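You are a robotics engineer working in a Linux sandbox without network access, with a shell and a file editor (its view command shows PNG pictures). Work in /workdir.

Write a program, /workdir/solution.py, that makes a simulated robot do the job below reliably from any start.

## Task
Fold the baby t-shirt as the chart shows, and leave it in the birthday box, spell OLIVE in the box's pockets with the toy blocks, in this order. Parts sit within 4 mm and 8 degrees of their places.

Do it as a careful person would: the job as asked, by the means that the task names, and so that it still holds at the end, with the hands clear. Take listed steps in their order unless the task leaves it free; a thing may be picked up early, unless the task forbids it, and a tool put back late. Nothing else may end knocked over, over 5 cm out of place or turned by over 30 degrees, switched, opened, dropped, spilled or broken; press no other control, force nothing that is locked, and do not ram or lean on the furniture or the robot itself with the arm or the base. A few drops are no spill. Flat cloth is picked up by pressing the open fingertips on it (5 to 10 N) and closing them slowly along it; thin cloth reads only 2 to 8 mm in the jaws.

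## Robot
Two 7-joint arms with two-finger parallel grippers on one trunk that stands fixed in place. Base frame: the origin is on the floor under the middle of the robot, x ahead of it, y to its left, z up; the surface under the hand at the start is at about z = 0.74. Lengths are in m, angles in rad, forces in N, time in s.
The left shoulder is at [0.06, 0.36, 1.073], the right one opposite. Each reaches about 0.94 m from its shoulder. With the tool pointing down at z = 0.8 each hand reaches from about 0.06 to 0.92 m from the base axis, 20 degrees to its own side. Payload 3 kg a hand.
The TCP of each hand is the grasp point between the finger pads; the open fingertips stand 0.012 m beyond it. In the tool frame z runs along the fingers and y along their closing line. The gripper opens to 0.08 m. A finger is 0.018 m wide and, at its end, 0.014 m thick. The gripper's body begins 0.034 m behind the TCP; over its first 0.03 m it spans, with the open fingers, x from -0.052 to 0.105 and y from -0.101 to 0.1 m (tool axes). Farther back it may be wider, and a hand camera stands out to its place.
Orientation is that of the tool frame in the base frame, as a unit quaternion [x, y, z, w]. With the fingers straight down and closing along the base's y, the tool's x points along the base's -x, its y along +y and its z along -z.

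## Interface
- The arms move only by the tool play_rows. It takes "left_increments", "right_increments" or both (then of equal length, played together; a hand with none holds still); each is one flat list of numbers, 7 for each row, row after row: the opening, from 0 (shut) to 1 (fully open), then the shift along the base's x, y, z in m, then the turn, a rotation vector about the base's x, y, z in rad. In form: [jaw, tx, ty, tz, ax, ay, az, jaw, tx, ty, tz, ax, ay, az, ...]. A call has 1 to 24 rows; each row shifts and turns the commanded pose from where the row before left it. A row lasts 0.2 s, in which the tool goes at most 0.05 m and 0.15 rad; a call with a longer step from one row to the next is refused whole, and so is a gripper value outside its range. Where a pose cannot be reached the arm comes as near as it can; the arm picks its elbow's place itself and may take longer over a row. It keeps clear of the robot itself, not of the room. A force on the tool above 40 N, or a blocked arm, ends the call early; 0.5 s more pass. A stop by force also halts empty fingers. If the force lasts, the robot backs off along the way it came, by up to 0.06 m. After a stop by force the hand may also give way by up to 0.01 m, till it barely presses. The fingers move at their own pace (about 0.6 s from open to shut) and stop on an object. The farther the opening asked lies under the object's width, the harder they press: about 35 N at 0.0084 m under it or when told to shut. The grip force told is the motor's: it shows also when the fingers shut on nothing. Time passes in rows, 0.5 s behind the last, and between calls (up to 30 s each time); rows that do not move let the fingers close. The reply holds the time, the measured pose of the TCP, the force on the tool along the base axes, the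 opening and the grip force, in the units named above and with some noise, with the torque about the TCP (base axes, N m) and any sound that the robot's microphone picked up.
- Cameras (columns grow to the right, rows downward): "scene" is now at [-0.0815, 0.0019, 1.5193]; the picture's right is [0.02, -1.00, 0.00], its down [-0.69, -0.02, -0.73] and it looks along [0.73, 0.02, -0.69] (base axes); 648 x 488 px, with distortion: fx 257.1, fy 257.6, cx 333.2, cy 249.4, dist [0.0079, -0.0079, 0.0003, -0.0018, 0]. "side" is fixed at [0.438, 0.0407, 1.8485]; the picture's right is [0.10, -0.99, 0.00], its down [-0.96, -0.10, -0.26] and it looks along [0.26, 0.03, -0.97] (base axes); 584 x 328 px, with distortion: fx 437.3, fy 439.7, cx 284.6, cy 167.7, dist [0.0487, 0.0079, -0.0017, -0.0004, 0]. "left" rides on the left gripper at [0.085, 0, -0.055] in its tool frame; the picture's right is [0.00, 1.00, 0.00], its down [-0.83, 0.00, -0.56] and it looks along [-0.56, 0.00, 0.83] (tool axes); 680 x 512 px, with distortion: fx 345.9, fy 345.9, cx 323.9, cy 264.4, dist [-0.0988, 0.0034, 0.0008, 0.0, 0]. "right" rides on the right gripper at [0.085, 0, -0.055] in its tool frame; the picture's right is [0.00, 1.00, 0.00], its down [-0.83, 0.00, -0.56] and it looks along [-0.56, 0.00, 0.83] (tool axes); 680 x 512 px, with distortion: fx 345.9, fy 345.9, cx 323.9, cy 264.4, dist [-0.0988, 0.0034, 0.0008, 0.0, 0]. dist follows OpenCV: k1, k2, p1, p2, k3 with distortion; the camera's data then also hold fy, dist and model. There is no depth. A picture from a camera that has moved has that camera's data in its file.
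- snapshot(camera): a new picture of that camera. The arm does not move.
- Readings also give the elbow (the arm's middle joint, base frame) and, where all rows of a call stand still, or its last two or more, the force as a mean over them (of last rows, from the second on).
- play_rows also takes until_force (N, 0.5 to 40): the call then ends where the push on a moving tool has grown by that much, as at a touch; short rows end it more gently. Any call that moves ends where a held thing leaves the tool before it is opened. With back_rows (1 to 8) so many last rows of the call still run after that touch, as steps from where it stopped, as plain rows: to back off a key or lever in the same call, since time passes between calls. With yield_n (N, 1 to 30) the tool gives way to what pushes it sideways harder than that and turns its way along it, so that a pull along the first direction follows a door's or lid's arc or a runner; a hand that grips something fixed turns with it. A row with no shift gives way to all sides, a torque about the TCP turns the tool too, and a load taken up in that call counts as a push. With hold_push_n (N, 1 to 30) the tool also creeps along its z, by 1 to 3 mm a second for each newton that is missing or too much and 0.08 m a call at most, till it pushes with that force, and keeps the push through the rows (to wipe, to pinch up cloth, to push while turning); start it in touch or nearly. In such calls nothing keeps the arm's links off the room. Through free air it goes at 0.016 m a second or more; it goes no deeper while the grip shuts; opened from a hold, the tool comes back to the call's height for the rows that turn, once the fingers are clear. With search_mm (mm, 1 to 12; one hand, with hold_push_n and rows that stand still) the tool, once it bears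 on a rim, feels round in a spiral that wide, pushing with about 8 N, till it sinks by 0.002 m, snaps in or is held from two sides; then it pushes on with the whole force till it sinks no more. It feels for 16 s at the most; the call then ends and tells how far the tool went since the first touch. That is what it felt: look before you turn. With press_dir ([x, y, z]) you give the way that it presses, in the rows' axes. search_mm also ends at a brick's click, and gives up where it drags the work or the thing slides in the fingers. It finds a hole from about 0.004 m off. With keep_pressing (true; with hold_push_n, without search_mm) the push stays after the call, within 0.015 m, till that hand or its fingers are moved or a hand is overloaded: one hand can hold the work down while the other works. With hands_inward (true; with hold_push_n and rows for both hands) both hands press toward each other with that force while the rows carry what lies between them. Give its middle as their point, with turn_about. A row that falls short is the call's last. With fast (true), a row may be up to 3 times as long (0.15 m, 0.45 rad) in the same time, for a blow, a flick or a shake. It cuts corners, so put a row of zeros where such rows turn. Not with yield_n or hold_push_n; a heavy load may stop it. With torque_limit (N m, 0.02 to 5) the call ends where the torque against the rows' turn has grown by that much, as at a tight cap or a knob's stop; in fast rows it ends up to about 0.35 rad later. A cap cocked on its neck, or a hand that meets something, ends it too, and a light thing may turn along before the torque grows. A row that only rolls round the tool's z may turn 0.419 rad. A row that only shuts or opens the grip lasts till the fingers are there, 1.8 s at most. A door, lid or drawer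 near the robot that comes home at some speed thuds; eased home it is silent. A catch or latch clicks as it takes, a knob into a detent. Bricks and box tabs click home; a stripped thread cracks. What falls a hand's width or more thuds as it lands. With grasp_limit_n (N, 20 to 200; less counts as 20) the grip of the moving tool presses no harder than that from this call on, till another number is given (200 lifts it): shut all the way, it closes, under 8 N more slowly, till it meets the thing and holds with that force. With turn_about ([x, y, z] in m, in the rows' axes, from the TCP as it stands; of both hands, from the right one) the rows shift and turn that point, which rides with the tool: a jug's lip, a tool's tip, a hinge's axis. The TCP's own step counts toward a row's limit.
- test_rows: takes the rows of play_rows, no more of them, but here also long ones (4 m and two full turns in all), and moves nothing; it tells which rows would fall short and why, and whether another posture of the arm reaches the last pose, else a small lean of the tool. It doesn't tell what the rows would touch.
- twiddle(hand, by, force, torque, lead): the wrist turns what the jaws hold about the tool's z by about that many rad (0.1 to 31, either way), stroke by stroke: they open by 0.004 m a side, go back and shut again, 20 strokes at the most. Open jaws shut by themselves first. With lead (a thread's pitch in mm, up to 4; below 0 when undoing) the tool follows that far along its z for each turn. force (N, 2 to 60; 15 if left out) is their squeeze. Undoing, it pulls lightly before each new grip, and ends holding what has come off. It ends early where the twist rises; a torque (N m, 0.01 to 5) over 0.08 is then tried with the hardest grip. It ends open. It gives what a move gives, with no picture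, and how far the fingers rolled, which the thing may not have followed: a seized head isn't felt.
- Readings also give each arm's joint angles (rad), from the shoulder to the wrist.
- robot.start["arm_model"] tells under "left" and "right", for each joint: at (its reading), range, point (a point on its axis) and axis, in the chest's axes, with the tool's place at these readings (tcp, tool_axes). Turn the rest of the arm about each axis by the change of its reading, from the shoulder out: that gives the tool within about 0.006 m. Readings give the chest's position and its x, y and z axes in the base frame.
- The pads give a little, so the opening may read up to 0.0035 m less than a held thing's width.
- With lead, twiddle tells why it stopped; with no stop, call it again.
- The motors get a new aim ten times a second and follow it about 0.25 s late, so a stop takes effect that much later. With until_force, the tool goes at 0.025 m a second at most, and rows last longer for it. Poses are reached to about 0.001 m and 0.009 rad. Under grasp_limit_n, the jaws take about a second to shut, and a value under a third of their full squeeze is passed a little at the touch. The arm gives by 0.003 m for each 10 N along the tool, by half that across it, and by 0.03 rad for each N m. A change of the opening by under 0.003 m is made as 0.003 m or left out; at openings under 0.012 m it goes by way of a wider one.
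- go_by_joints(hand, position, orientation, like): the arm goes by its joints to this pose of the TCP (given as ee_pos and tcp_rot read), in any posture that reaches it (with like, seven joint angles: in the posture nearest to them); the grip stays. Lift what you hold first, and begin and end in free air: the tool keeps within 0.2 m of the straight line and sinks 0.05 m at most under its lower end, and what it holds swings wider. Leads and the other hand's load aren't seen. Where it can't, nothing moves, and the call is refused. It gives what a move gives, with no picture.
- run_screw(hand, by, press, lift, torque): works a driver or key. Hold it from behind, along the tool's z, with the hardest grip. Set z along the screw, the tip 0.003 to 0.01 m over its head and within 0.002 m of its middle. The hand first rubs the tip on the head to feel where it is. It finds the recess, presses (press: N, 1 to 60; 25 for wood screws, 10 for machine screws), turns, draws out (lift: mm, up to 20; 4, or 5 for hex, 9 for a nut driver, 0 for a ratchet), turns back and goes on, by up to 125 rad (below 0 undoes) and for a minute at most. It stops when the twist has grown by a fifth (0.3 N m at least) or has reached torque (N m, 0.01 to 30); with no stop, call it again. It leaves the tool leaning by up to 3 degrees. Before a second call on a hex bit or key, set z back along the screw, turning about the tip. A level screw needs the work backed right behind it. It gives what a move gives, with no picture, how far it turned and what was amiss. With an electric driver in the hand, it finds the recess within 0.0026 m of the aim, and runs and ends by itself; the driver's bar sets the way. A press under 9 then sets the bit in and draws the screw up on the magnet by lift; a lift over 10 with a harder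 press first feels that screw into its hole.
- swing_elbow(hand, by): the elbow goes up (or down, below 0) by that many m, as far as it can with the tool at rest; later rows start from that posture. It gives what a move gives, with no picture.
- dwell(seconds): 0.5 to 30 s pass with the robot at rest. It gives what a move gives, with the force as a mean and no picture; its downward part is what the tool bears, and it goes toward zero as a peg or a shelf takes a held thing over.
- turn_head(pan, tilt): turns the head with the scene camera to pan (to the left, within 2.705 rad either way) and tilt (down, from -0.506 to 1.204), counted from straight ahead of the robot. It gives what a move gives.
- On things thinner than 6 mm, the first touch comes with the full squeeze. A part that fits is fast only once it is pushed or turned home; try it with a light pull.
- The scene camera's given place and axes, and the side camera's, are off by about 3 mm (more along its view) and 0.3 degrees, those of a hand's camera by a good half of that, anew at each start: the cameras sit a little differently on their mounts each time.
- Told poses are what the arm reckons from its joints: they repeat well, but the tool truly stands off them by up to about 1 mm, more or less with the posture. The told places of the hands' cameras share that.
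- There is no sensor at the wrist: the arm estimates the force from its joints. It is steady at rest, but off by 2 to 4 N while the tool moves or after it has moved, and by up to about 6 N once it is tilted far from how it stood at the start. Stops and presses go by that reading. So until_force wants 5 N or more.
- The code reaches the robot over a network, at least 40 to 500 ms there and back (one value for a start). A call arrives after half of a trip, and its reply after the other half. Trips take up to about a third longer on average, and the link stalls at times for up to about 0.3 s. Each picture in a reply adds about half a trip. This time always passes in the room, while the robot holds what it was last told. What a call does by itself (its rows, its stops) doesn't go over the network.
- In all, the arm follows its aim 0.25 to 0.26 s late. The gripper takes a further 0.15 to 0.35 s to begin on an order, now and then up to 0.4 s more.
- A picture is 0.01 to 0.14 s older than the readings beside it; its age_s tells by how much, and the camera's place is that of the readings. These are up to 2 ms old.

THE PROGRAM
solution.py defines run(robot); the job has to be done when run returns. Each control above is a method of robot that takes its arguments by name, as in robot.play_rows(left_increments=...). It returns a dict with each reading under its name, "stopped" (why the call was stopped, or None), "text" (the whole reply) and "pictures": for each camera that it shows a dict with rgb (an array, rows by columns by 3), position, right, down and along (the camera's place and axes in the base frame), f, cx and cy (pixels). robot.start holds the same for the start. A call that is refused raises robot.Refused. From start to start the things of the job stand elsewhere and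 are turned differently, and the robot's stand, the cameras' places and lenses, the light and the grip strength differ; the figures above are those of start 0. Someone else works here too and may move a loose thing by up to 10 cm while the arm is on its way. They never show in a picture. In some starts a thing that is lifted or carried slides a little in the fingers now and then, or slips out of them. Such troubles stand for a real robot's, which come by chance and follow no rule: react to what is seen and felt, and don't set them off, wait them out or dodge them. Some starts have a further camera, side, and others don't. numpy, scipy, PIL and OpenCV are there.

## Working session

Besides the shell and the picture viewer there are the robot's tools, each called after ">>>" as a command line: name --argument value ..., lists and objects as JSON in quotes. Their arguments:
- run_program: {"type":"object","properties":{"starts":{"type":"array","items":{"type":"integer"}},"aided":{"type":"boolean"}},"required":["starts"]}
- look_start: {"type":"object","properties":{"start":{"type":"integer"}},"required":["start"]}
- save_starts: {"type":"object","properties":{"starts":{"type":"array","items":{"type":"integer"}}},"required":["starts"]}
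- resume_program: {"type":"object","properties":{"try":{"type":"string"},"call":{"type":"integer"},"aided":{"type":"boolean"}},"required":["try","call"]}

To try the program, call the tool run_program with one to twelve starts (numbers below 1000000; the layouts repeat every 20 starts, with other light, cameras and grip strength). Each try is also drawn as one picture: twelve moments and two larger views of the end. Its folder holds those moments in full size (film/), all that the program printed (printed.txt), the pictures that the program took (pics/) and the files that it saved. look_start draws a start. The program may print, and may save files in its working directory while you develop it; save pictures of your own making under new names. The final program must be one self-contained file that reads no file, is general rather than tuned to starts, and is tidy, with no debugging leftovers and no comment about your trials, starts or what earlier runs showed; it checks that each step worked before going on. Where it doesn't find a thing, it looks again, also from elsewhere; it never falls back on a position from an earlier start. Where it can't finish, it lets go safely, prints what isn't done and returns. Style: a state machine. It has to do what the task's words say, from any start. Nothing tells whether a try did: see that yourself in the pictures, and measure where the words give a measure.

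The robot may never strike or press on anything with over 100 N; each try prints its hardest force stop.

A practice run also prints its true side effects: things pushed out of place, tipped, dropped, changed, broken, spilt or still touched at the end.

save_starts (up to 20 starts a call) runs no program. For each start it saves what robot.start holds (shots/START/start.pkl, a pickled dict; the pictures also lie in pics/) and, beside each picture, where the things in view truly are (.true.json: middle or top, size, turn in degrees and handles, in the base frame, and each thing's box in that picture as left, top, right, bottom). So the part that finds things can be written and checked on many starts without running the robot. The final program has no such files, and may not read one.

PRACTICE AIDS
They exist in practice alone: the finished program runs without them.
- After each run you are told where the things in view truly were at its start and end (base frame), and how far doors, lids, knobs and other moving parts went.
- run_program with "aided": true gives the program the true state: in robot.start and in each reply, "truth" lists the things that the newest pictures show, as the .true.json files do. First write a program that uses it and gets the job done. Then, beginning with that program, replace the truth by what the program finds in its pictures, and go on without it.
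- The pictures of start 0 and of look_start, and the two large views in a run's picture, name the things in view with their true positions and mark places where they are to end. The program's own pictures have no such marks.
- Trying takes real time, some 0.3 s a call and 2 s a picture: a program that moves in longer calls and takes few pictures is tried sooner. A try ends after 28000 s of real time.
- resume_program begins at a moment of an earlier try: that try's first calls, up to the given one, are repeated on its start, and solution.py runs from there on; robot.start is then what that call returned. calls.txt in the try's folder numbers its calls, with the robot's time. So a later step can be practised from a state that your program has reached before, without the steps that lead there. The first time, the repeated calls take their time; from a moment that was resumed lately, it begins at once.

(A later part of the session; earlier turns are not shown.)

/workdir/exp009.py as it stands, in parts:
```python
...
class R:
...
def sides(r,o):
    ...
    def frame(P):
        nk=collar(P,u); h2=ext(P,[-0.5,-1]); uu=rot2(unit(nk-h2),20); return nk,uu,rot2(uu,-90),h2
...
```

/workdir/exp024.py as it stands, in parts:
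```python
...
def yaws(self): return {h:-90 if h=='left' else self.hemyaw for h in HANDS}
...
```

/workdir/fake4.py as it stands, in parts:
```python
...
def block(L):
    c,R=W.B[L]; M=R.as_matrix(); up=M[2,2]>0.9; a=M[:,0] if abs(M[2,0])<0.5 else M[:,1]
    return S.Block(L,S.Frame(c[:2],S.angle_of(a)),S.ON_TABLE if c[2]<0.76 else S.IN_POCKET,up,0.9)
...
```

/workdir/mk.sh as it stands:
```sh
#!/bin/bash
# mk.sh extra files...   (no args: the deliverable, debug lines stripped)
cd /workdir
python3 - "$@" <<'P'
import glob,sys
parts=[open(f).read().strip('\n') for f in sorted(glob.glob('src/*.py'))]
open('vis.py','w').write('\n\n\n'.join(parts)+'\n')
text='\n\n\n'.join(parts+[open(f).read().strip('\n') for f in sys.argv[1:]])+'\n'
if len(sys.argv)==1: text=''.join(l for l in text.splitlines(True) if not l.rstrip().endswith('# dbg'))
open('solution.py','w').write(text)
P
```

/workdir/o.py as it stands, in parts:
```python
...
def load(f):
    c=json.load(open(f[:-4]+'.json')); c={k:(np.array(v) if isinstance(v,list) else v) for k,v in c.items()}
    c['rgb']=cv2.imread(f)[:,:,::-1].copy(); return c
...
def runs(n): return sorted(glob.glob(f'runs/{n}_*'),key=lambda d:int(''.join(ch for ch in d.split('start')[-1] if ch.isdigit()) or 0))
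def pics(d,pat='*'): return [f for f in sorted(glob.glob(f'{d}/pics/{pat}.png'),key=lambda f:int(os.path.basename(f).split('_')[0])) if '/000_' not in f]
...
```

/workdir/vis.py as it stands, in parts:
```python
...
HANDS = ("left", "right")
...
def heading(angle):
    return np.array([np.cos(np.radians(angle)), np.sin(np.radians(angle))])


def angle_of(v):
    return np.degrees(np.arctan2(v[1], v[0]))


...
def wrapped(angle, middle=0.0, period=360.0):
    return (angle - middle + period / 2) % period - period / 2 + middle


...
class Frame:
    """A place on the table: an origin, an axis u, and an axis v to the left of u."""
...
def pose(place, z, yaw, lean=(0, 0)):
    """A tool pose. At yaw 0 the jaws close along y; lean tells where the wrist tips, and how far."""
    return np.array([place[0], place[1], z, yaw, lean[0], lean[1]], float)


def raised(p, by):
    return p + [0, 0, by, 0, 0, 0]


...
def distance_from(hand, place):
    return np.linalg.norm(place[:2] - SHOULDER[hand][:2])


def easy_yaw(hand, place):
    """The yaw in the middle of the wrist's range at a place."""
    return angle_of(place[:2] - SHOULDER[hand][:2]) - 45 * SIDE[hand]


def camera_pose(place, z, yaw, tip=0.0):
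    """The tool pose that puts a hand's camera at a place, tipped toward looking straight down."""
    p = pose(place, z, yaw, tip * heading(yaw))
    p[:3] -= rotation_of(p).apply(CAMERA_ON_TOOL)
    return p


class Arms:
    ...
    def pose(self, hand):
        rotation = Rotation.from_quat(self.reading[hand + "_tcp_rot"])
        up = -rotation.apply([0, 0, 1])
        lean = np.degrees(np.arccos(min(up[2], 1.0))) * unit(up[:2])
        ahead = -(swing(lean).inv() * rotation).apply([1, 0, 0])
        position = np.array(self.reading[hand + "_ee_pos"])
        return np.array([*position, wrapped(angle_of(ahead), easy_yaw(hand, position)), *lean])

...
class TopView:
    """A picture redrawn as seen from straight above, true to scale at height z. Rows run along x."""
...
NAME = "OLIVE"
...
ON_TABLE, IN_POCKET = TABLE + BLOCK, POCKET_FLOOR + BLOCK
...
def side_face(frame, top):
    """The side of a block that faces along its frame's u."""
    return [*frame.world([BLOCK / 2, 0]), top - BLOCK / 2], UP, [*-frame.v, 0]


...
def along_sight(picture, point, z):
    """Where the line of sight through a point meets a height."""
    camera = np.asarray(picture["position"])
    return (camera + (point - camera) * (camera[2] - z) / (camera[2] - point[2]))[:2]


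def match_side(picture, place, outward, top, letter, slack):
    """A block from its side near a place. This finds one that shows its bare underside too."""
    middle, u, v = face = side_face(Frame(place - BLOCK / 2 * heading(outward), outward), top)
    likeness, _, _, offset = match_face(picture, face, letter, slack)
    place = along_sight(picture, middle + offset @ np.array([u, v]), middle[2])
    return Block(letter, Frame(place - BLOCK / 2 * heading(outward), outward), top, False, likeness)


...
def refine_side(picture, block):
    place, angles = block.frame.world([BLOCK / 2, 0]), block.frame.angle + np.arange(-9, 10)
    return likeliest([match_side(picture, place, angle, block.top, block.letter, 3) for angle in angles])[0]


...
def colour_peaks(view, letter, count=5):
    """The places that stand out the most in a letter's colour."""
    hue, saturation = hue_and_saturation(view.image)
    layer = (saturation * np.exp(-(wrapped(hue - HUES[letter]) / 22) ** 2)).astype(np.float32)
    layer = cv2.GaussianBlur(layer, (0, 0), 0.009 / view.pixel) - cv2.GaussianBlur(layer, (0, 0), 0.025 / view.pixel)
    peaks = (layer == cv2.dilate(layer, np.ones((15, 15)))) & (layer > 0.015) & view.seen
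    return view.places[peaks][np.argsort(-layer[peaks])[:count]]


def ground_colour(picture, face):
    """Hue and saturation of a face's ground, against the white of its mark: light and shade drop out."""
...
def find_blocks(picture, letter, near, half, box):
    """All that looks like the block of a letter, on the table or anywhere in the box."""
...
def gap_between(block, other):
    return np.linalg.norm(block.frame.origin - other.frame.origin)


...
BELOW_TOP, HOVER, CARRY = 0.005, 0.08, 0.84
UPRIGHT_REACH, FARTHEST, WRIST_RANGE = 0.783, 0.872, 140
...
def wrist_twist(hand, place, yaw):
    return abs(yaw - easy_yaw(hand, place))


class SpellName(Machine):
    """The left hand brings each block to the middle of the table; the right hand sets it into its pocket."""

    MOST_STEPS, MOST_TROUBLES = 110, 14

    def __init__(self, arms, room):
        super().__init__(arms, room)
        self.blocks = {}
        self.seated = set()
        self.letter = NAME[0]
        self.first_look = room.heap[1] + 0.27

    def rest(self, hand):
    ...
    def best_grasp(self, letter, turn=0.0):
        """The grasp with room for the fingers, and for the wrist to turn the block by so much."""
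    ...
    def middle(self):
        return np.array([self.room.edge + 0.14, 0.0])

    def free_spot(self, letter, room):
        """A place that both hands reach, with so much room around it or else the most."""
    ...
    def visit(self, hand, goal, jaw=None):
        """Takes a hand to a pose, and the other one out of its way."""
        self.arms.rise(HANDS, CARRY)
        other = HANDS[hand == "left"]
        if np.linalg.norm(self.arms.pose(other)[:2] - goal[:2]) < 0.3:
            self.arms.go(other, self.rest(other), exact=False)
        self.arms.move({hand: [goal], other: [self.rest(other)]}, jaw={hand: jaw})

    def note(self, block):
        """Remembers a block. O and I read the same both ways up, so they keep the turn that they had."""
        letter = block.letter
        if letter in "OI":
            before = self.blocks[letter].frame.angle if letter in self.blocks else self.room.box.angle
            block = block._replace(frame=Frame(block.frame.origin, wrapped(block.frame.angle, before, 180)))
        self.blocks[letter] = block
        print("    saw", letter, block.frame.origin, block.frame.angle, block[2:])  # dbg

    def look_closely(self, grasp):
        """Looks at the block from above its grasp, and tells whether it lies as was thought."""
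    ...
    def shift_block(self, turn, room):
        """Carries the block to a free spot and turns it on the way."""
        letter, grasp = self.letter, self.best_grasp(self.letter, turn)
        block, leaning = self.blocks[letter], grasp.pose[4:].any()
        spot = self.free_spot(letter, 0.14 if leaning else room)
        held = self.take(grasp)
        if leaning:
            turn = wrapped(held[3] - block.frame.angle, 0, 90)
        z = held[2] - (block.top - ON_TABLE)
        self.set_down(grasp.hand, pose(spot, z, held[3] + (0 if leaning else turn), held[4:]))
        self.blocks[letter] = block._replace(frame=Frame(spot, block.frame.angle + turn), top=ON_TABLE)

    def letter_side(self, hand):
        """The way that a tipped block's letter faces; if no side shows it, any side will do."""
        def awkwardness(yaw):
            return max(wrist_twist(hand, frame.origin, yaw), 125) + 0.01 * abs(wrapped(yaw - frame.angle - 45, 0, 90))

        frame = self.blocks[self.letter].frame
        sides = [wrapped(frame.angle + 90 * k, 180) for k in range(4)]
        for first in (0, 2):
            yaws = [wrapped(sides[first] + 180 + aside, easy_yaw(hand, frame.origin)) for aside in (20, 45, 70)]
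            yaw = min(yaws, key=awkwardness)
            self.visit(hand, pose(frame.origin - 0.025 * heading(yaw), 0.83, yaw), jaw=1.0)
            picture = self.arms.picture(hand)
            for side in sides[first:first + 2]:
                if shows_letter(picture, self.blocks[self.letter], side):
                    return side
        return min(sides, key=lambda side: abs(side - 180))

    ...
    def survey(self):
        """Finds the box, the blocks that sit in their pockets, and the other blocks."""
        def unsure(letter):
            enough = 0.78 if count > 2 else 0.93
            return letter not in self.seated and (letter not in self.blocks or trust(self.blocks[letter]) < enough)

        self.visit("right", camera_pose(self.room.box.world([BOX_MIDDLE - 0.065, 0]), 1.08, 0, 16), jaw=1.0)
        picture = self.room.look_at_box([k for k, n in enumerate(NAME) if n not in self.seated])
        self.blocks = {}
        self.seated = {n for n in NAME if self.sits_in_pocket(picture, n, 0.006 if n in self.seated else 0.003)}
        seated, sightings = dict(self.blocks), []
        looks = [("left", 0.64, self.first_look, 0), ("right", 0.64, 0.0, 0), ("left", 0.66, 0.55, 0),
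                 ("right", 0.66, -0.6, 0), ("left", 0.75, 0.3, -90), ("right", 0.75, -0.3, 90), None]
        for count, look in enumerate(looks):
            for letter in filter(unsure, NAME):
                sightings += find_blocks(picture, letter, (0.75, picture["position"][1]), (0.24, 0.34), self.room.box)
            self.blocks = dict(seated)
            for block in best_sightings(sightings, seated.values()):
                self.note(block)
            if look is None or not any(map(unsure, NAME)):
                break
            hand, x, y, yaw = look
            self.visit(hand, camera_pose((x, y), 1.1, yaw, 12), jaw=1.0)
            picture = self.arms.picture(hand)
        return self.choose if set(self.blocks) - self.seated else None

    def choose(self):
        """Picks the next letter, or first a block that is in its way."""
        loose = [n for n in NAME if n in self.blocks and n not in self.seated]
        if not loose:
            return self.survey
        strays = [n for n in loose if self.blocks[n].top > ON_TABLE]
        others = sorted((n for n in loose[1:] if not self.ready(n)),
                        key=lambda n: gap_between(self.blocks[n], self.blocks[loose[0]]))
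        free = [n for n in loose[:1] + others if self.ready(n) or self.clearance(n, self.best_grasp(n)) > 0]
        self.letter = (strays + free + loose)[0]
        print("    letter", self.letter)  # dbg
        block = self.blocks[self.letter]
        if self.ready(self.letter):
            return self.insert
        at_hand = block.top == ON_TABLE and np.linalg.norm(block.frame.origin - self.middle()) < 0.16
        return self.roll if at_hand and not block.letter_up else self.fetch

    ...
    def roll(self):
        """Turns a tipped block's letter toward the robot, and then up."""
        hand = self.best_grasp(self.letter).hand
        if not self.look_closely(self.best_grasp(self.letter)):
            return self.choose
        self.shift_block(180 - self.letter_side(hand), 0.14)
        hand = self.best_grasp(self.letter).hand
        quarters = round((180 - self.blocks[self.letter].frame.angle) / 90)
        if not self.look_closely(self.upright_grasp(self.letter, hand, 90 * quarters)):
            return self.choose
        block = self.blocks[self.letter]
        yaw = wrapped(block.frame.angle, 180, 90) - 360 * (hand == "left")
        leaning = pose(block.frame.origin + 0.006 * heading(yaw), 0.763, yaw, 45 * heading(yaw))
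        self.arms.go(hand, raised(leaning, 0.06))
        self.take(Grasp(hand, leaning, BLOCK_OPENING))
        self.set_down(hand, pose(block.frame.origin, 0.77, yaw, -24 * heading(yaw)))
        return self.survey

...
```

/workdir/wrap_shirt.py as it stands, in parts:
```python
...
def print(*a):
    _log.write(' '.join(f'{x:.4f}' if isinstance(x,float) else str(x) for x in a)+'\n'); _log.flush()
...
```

View /workdir/v/a.png

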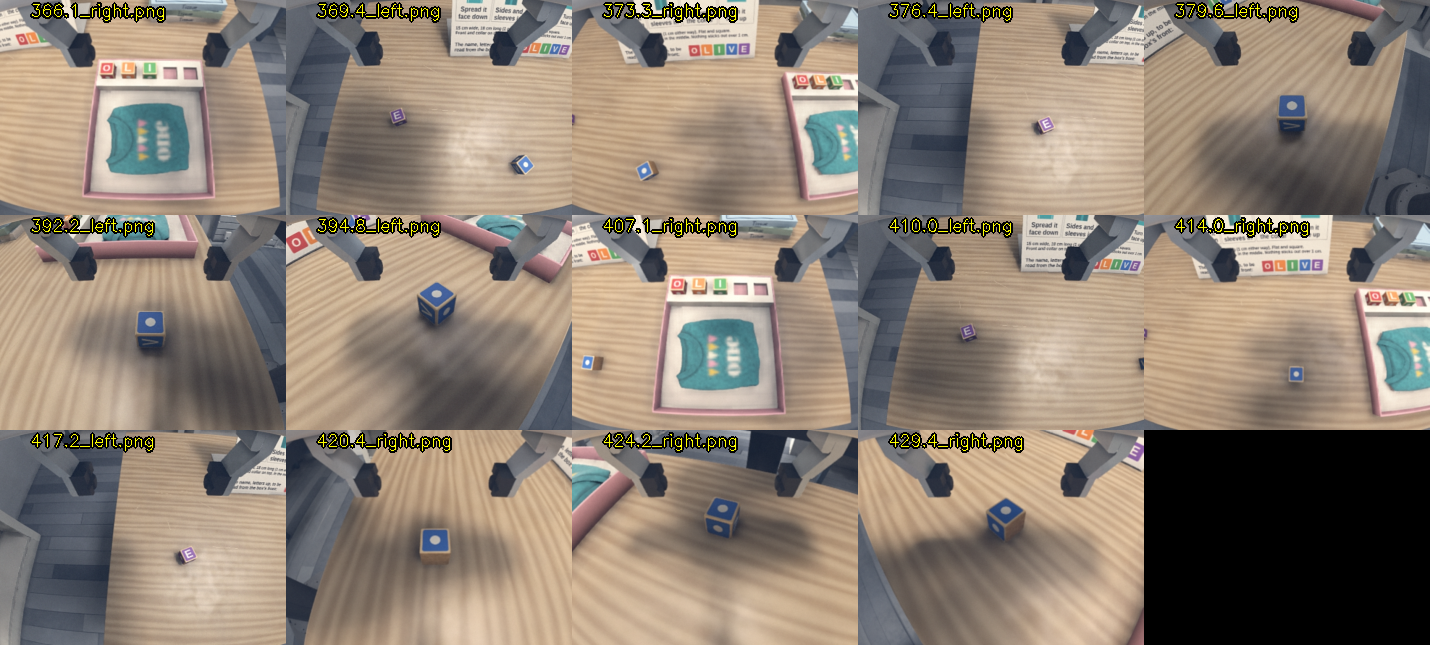

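```bash
cd /workdir && cp -r src src_039 && python3 - <<'P'
def sub(f,pairs):
    s=open('src/'+f).read()
    for a,b in pairs:
        assert s.count(a)==1,(f,a,s.count(a))
        s=s.replace(a,b)
    open('src/'+f,'w').write(s)
sub('f_blocks.py',[('''        spot = self.free_spot(letter, 0.14 if leaning else room)
''','''        spot = self.free_spot(letter, 0.14 if leaning else room)
        self.visit(grasp.hand, raised(grasp.pose, HOVER))
'''),
('''    def letter_side(self, hand):
        """The way that a tipped block's letter faces; if no side shows it, any side will do."""
        def awkwardness(yaw):
            return max(wrist_twist(hand, frame.origin, yaw), 125) + 0.01 * abs(wrapped(yaw - frame.angle - 45, 0, 90))

''','''    def letter_side(self):
        """The way that a tipped block's letter faces; if no side shows it, any side will do."""
'''),
('''            yaws = [wrapped(sides[first] + 180 + aside, easy_yaw(hand, frame.origin)) for aside in (20, 45, 70)]
            yaw = min(yaws, key=awkwardness)
            self.visit(hand, pose(frame.origin - 0.025 * heading(yaw), 0.83, yaw), jaw=1.0)
''','''            yaws = {h: wrapped(sides[first] + 225, easy_yaw(h, frame.origin)) for h in HANDS}
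            hand = min(HANDS, key=lambda h: wrist_twist(h, frame.origin, yaws[h]))
            self.visit(hand, pose(frame.origin - 0.025 * heading(yaws[hand]), 0.83, yaws[hand]), jaw=1.0)
'''),
('''        hand = self.best_grasp(self.letter).hand
        if not self.look_closely(self.best_grasp(self.letter)):
            return self.choose
        self.shift_block(180 - self.letter_side(hand), 0.14)
''','''        if not self.look_closely(self.best_grasp(self.letter)):
            return self.choose
        self.shift_block(180 - self.letter_side(), 0.14)
'''),
('''        at_hand = block.top == ON_TABLE and np.linalg.norm(block.frame.origin - self.middle()) < 0.16
''','''        at_hand = block.top == ON_TABLE and all(distance_from(h, block.frame.origin) < UPRIGHT_REACH for h in HANDS)
'''),
('''        looks = [("left", 0.64, self.first_look, 0), ("right", 0.64, 0.0, 0), ("left", 0.66, 0.55, 0),
                 ("right", 0.66, -0.6, 0), ("left", 0.75, 0.3, -90), ("right", 0.75, -0.3, 90), None]
        for count, look in enumerate(looks):
            for letter in filter(unsure, NAME):
                sightings += find_blocks(picture, letter, (0.75, picture["position"][1]), (0.24, 0.34), self.room.box)
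''','''        for count, look in enumerate(self.lookouts() + [None]):
            for letter in filter(unsure, NAME):
                found = find_blocks(picture, letter, (0.75, picture["position"][1]), (0.24, 0.34), self.room.box)
                sightings += filter(within_reach, found)
'''),
('''            hand, x, y, yaw = look
            self.visit(hand, camera_pose((x, y), 1.1, yaw, 12), jaw=1.0)
            picture = self.arms.picture(hand)
''','''            hand = "left" if look[1] > 0.05 else "right"
            self.visit(hand, look, jaw=1.0)
            picture = self.arms.picture(hand)
'''),
('''    def note(self, block):
''','''    def lookouts(self):
        """Poses to search from: first from above, then from low in front, where the blocks' sides show."""
        high = [camera_pose((0.64, y), 1.1, 0, 12) for y in (self.room.heap[1] + 0.27, 0.0, 0.55)]
        low = [camera_pose((self.room.edge - 0.09, y), 1.02, 0) for y in (0.48, 0.2, -0.08, -0.3, -0.55)]
        return high + low + [camera_pose((0.66, y), 1.1, 0, 12) for y in (-0.6, -0.15, 0.2)]

    def note(self, block):
'''),
('''        self.first_look = room.heap[1] + 0.27
''',''),
('''class SpellName(Machine):''','''def within_reach(block):
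    return min(distance_from(h, block.frame.origin) for h in HANDS) < FARTHEST + 0.025


class SpellName(Machine):'''),
])
sub('cc_block_vision.py',[('(layer > 0.015)','(layer > 0.005)')])
P
./mk.sh; python3 t17.py | grep -v side; cat > t18.py <<'E'
import o,numpy as np,sys,time,importlib.util,re
import vis as N
sp=importlib.util.spec_from_file_location('old','solution_039.py'); O=importlib.util.module_from_spec(sp); sp.loader.exec_module(O)
for d in o.runs('039'):
    k=int(d.split('start')[-1])
    if str(k) not in sys.argv[1].split(','): continue
    fs=o.pics(d); snaps=[l.split() for l in open(d+'/calls.txt') if 'snapshot' in l]; T=[float(re.match(r'(\d+) s',l)[1]) for l in open(d+'/printed.txt') if 'survey' in l][0]
    box=N.Frame((0.841,-0.3-0.2*(k%20==9)),0); n=0; t0=time.time()
    for f,s in zip(fs,snaps):
        p=o.load(f)
        if float(s[1])<T or p['position'][2]<1.05 or n>5: continue
        n+=1
        for L in 'OLIVE':
            a=(p,L,(0.75,p['position'][1]),(0.24,0.34),box); new=[b for b in N.find_blocks(*a) if N.within_reach(b)]; old=O.find_blocks(*a)
            ex=[b for b in new if all(N.gap_between(b,c)>0.025 for c in old)]
            if ex: print(k,f[-13:],L,[(np.round(b.frame.origin,3).tolist(),round(b.top,3),bool(b.letter_up),round(b.likeness,2)) for b in ex[:2]])
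    print(k,n,round(time.time()-t0))
E
(timeout 500 python3 t18.py 32,33,35,37,38 > /tmp/a.txt &  timeout 500 python3 t18.py 34,36,40,44,89 > /tmp/b.txt; wait); cat /tmp/a.txt /tmp/b.txt
```

```text
293_left [0.639 0.371 1.101] peaks [[0.94, 0.11], [0.72, 0.51]]
   found []
295_right [ 0.637 -0.002  1.095] peaks [[0.95, 0.11], [0.7, -0.29], [0.65, -0.29], [0.72, -0.32]]
   found []
297_left [0.66  0.551 1.1  ] peaks []
   found []
301_left [0.75  0.3   1.101] peaks [[0.95, 0.12]]
   found [([0.948, 0.117], 0.772, True, 0.76), ([0.948, 0.117], 0.772, True, 0.76)]
308_left [0.639 0.373 1.1  ] peaks [[0.94, 0.11], [0.72, 0.51]]
   found []
312_left [0.66  0.55  1.101] peaks []
   found []
316_left [0.751 0.3   1.1  ] peaks [[0.95, 0.12]]
   found []
318_right [ 0.75  -0.301  1.099] peaks [[0.66, -0.34], [0.72, -0.33], [0.69, -0.33], [0.7, -0.29], [0.65, -0.3]]
   found []
320_left [0.714 0.382 0.902] peaks [[0.97, 0.1]]
   found []
32 4 23
33 6 30
35 6 28
37 6 29
38 6 33
34 6 37
36 3 18
40 6 29
44 6 24
89 6 34
```

```bash
cd /workdir && cat > t19.py <<'E'
import o,numpy as np,vis as S
np.set_printoptions(precision=4,suppress=True)
for f in ['293_left','308_left']:
    p=o.load('runs/039_start33/pics/'+f+'.png'); v=S.TopView(p,S.ON_TABLE,(0.75,p['position'][1]),(0.24,0.34),0.002)
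    pk=np.append(S.colour_peaks(v,'I')[1],S.ON_TABLE); facing=S.angle_of(p['position']-pk); print(pk,facing)
    for a in range(-50,51,10):
        b=S.match_side(p,S.along_sight(p,pk,0.756),facing+a,S.ON_TABLE,'I',14); r=S.refine_side(p,b)
        print(round(b.frame.angle),b.frame.origin,round(b.likeness,2),'->',round(r.frame.angle),r.frame.origin,round(r.likeness,2),np.round(S.ground_colour(p,S.side_face(r.frame,r.top)),2))
E
python3 t19.py
```

```text
[0.718  0.5089 0.772 ] -119.72699313657648
-170 [0.7339 0.522 ] 0.32 -> -177 [0.7346 0.521 ] 0.33 [124.5    0.02]
-160 [0.7377 0.5105] 0.25 -> -168 [0.7376 0.5086] 0.28 [104.81   0.04]
-150 [0.7297 0.5234] 0.3 -> -141 [0.7283 0.5255] 0.34 [316.48   0.06]
-140 [0.7279 0.5263] 0.35 -> -131 [0.7263 0.5262] 0.38 [329.67   0.09]
-130 [0.7254 0.5257] 0.4 -> -121 [0.7237 0.528 ] 0.41 [258.14   0.06]
-120 [0.7234 0.5282] 0.43 -> -118 [0.7229 0.5285] 0.42 [252.6    0.05]
-110 [0.7212 0.5299] 0.42 -> -118 [0.723  0.5285] 0.42 [251.5    0.05]
-100 [0.7189 0.531 ] 0.41 -> -109 [0.7214 0.5304] 0.41 [321.28   0.1 ]
-90 [0.7158 0.5316] 0.37 -> -99 [0.7183 0.5314] 0.4 [348.31   0.13]
-80 [0.726  0.5301] 0.33 -> -82 [0.7273 0.5299] 0.33 [35.17  0.12]
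-70 [0.7228 0.5354] 0.32 -> -61 [0.719  0.5338] 0.59 [49.48  0.29]
[0.718  0.5093 0.772 ] -120.08850716770812
-170 [0.7367 0.5083] 0.3 -> -174 [0.7366 0.5068] 0.32 [56.16  0.04]
-160 [0.7336 0.5263] 0.24 -> -169 [0.7345 0.5243] 0.29 [59.91  0.09]
-150 [0.7296 0.5233] 0.28 -> -141 [0.7286 0.5262] 0.32 [236.67   0.06]
-140 [0.7278 0.5243] 0.33 -> -131 [0.7258 0.5257] 0.38 [359.14   0.04]
-130 [0.7255 0.5261] 0.39 -> -121 [0.7236 0.528 ] 0.4 [171.48   0.02]
-120 [0.7233 0.5282] 0.41 -> -112 [0.7215 0.5296] 0.4 [264.35   0.07]
-110 [0.7349 0.5248] 0.42 -> -104 [0.7336 0.5256] 0.44 [43.95  0.12]
-100 [0.7321 0.5263] 0.42 -> -91 [0.7294 0.5278] 0.44 [46.   0.1]
-90 [0.7298 0.5287] 0.43 -> -92 [0.7301 0.5283] 0.44 [47.11  0.08]
-80 [0.7263 0.5293] 0.38 -> -89 [0.7293 0.5288] 0.44 [50.73  0.12]
-70 [0.7221 0.5344] 0.36 -> -61 [0.7195 0.5337] 0.62 [45.5  0.3]
```

```bash
cd /workdir && ls && wc -l src/*.py && cat src/cc_block_vision.py
```

```text
__pycache__
bites.py
bl.py
bt.py
e_shirt_013.py
e_shirt_016.py
e_shirt_022.py
e_shirt_024.py
e_shirt_026.py
e_shirt_032.py
e_shirt_033.py
exp009.py
exp010.py
exp013.py
exp014.py
exp016.py
exp017.py
exp022.py
exp023.py
exp024.py
exp025.py
exp026.py
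exp032.py
exp033.py
exp034.py
exp035.py
exp037.py
expall.py
expflip.py
exppeel.py
expres.py
fake.py
fake2.py
fake3.py
fake4.py
fake5.py
fake6.py
fin.py
fin2.py
fin3.py
fl.sh
fl2.py
flat.pkl
fv.py
lg.py
lib0.py
lib1.py
lib2.py
lib3.py
log.txt
m.py
mk.sh
nk.py
o.py
pics
pk.py
pk2.py
pl.py
plan.py
pv.py
runs
rv.sh
seq.py
seq9.py
shots
sk.py
sm.py
solution.py
solution_039.py
sp.py
src
src_036
src_039
st.py
start0
summ.py
t1.py
t10.py
t11.py
t12.py
t13.py
t14.py
t15.py
t16.py
t17.py
t18.py
t19.py
t2.py
t3.py
t4.py
t5.py
t6.py
t7.py
t8.py
t9.py
tb1.py
tb2.py
tb3.py
tb4.py
tb5.py
tb6.py
tb7.py
tf1.py
tf2.py
tf3.py
tp.py
ts1.py
tv.py
tv2.py
v
vis.py
wd.py
wrap_shirt.py
  342 src/a_base.py
  117 src/b_shirt_vision.py
   56 src/c_box_vision.py
  192 src/cc_block_vision.py
   44 src/d_room.py
   33 src/dd_machine.py
  533 src/e_shirt.py
  326 src/f_blocks.py
   23 src/g_run.py
 1666 total
# ---------------------------------------------------------------- seeing the blocks

NAME = "OLIVE"
HUES = {"O": -3, "L": 22, "I": 120, "V": 218, "E": 280}
HUE_SPREAD = {"O": 19, "L": 16, "I": 30, "V": 20, "E": 30}
LEAST_SATURATION = {"O": 0.44, "L": 0.46, "I": 0.26, "V": 0.33, "E": 0.18}
BLOCK = 0.032
ON_TABLE, IN_POCKET = TABLE + BLOCK, POCKET_FLOOR + BLOCK
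UP = np.array([0.0, 0.0, 1.0])

Block = namedtuple("Block", "letter frame top letter_up likeness")


def grid(count):
    """A square of points a millimetre apart."""
    line = (np.arange(count) - (count - 1) / 2) * 0.001
    return np.stack(np.meshgrid(line, line, indexing="ij"), -1)


def face_pattern(mark):
    """The white on a block's face: its border, and a letter that stands along u or the dot of the other faces."""
    u, v = np.moveaxis(grid(128), -1, 0) * 250
    tall = np.abs(u) < 9.5
    marks = {"O": (np.hypot(u, v) < 8.2) & (np.hypot(u / 5.2, v / 4.2) > 1),
             "L": tall & (np.abs(v) < 7.2) & ((v > 2.8) | (u < -6.2)),
             "I": tall & (np.abs(v) < 2.3),
             "V": tall & (np.abs(np.abs(v) - 0.36 * (u + 9.4)) < 2.1),
             "E": tall & (np.abs(v) < 7.4) & ((v > 3.1) | (np.abs(u) > 6.1) | (np.abs(u) < 1.5)),
             ".": np.hypot(u, v) < 4.5}
    out = np.maximum(np.abs(u), np.abs(v))
    white = marks[mark] + 0.55 * (out > 13.3) - 0.15 * (out > 15)
    return cv2.resize(cv2.GaussianBlur(white.astype(np.float32), (0, 0), 3.2), (32, 32), interpolation=cv2.INTER_AREA)


PATTERNS = {mark: face_pattern(mark) for mark in NAME + "."}


def face_colours(picture, middle, u, v, slack=0):
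    return colours_at(picture, np.asarray(middle) + grid(32 + 2 * slack) @ np.array([u, v]))


def top_face(frame, top):
    return [*frame.origin, top], [*frame.u, 0], [*frame.v, 0]


def side_face(frame, top):
    """The side of a block that faces along its frame's u."""
    return [*frame.world([BLOCK / 2, 0]), top - BLOCK / 2], UP, [*-frame.v, 0]


def match_face(picture, face, letter, slack):
    """Searches a face's plane for the letter or a dot; gives likeness, whether it is the letter, turn and offset."""
    white = face_colours(picture, *face, slack).min(-1)
    matches = []
    for mark, quarters in [(letter, k) for k in range(4)] + [(".", 0)]:
        scores = cv2.matchTemplate(white, np.rot90(PATTERNS[mark], quarters).copy(), cv2.TM_CCOEFF_NORMED)
        cell = np.unravel_index(np.argmax(scores), scores.shape)
        matches.append((float(scores[cell]), mark == letter, 90 * quarters, (np.array(cell) - slack) * 0.001))
    return max(matches, key=lambda match: match[0])


def match_top(picture, frame, top, letter, slack):
    likeness, lettered, turn, offset = match_face(picture, top_face(frame, top), letter, slack)
    return Block(letter, Frame(frame.world(offset), wrapped(frame.angle + turn)), top, lettered, likeness)


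def along_sight(picture, point, z):
    """Where the line of sight through a point meets a height."""
    camera = np.asarray(picture["position"])
    return (camera + (point - camera) * (camera[2] - z) / (camera[2] - point[2]))[:2]


def match_side(picture, place, outward, top, letter, slack):
    """A block from its side near a place. This finds one that shows its bare underside too."""
    middle, u, v = face = side_face(Frame(place - BLOCK / 2 * heading(outward), outward), top)
    likeness, _, _, offset = match_face(picture, face, letter, slack)
    place = along_sight(picture, middle + offset @ np.array([u, v]), middle[2])
    return Block(letter, Frame(place - BLOCK / 2 * heading(outward), outward), top, False, likeness)


def refine_top(picture, block):
    pattern = PATTERNS[block.letter if block.letter_up else "."]

    def frame_of(x):
        return Frame(block.frame.origin + 0.001 * x[:2], block.frame.angle + 3 * x[2])

    def unlikeness(x):
        white = face_colours(picture, *top_face(frame_of(x), block.top)).min(-1)
        return -cv2.matchTemplate(white, pattern, cv2.TM_CCOEFF_NORMED).item()

    best = minimize(unlikeness, np.zeros(3), method="Nelder-Mead",
                    options={"initial_simplex": np.eye(4, 3), "xatol": 0.05, "fatol": 1e-3})
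    return match_top(picture, frame_of(best.x), block.top, block.letter, 0)


def refine_side(picture, block):
    place, angles = block.frame.world([BLOCK / 2, 0]), block.frame.angle + np.arange(-9, 10)
    return likeliest([match_side(picture, place, angle, block.top, block.letter, 3) for angle in angles])[0]


def likeliest(blocks, count=1):
    return sorted(blocks, key=lambda block: -block.likeness)[:count]


def hue_and_saturation(colours):
    hsv = cv2.cvtColor((colours / 255).astype(np.float32), cv2.COLOR_RGB2HSV)
    return hsv[..., 0], hsv[..., 1] * np.minimum(1, hsv[..., 2] / 0.2)


def colour_peaks(view, letter, count=5):
    """The places that stand out the most in a letter's colour."""
    hue, saturation = hue_and_saturation(view.image)
    layer = (saturation * np.exp(-(wrapped(hue - HUES[letter]) / 22) ** 2)).astype(np.float32)
    layer = cv2.GaussianBlur(layer, (0, 0), 0.009 / view.pixel) - cv2.GaussianBlur(layer, (0, 0), 0.025 / view.pixel)
    peaks = (layer == cv2.dilate(layer, np.ones((15, 15)))) & (layer > 0.005) & view.seen
    return view.places[peaks][np.argsort(-layer[peaks])[:count]]


def ground_colour(picture, face):
    """Hue and saturation of a face's ground, against the white of its mark: light and shade drop out."""
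    black = 0.8 * np.percentile(picture["rgb"][::4, ::4].reshape(-1, 3), 0.5, axis=0)
    colours, out = np.maximum(face_colours(picture, *face) - black, 1), np.abs(grid(32)).max(-1)
    inner = colours[out < 0.009]
    white = inner[np.argsort(inner.min(-1))[-25:]].mean(0)
    ground = np.median(colours[np.abs(out - 0.011) < 0.001], axis=0)
    return [x.item() for x in hue_and_saturation(200 * ground[None, None] / white)]


def has_colour(picture, face, letter):
    hue, saturation = ground_colour(picture, face)
    return saturation > LEAST_SATURATION[letter] and abs(wrapped(hue - HUES[letter])) < HUE_SPREAD[letter]


def has_border(picture, face):
    """Whether bare wood shows along all four sides of a face; a tile on the chart has no such frame."""
    white = face_colours(picture, *face).min(-1)
    ground = np.median(white[np.abs(np.abs(grid(32)).max(-1) - 0.011) < 0.001])
    border = min(np.median(np.rot90(white, k)[:3, 4:-4].max(0)) for k in range(4))
    return border - ground > 0.04 * (white.max() - ground)


def over_box(box, place, margin=0.0):
    u, v = box.local(place)
    return BOX_FRONT - margin < u < BOX_BACK + margin and abs(v) < BOX_SIDE + margin


def find_blocks(picture, letter, near, half, box):
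    """All that looks like the block of a letter, on the table or anywhere in the box."""
    def plausible(block):
        return block.likeness > 0.5 and over_box(box, block.frame.origin, 0.005) == (block.top > ON_TABLE)

    found = []
    for peak in colour_peaks(TopView(picture, ON_TABLE, near, half, 0.002), letter):
        peak, tops, sides = np.append(peak, ON_TABLE), [], []
        heights = [ON_TABLE, *(IN_POCKET + 0.005 * np.arange(-3, 4))] if over_box(box, peak[:2], 0.06) else [ON_TABLE]
        facing = angle_of(np.asarray(picture["position"]) - peak)
        for top in heights:
            tops += [match_top(picture, Frame(along_sight(picture, peak, top), angle), top, letter, 22)
                     for angle in range(0, 90, 10)]
            sides += [match_side(picture, along_sight(picture, peak, top - BLOCK / 2), facing + angle, top, letter, 14)
                      for angle in range(-50, 51, 10)]
        tops = [refine_top(picture, b) for b in likeliest(filter(plausible, tops), 3)]
        sides = [refine_side(picture, b) for b in likeliest(filter(plausible, sides), 2)]
        found += [b for b in tops if has_colour(picture, top_face(b.frame, b.top), letter)
                  and (b.likeness > 0.8 or has_border(picture, top_face(b.frame, b.top)))]
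        found += [b for b in sides if has_colour(picture, side_face(b.frame, b.top), letter)]
    return [b for b in found if b.likeness > 0.68]


def gap_between(block, other):
    return np.linalg.norm(block.frame.origin - other.frame.origin)


def trust(block):
    """A letter on top says more than a dot, which four faces have."""
    return block.likeness + 0.15 * block.letter_up


def best_sightings(sightings, known):
    """The most trusted sighting of each letter that is not yet known; no two blocks can share a place."""
    blocks = list(known)
    for block in sorted(sightings, key=trust, reverse=True):
        if all(block.letter != b.letter and gap_between(block, b) > 0.025 for b in blocks):
            blocks.append(block)
    return blocks[len(known):]


def shows_letter(picture, block, outward):
    """Whether the letter is on the side of a tipped block that faces this way."""
    face = side_face(Frame(block.frame.origin, outward), block.top)
    likeness, lettered = match_face(picture, face, block.letter, 4)[:2]
    return lettered and likeness > 0.5
```

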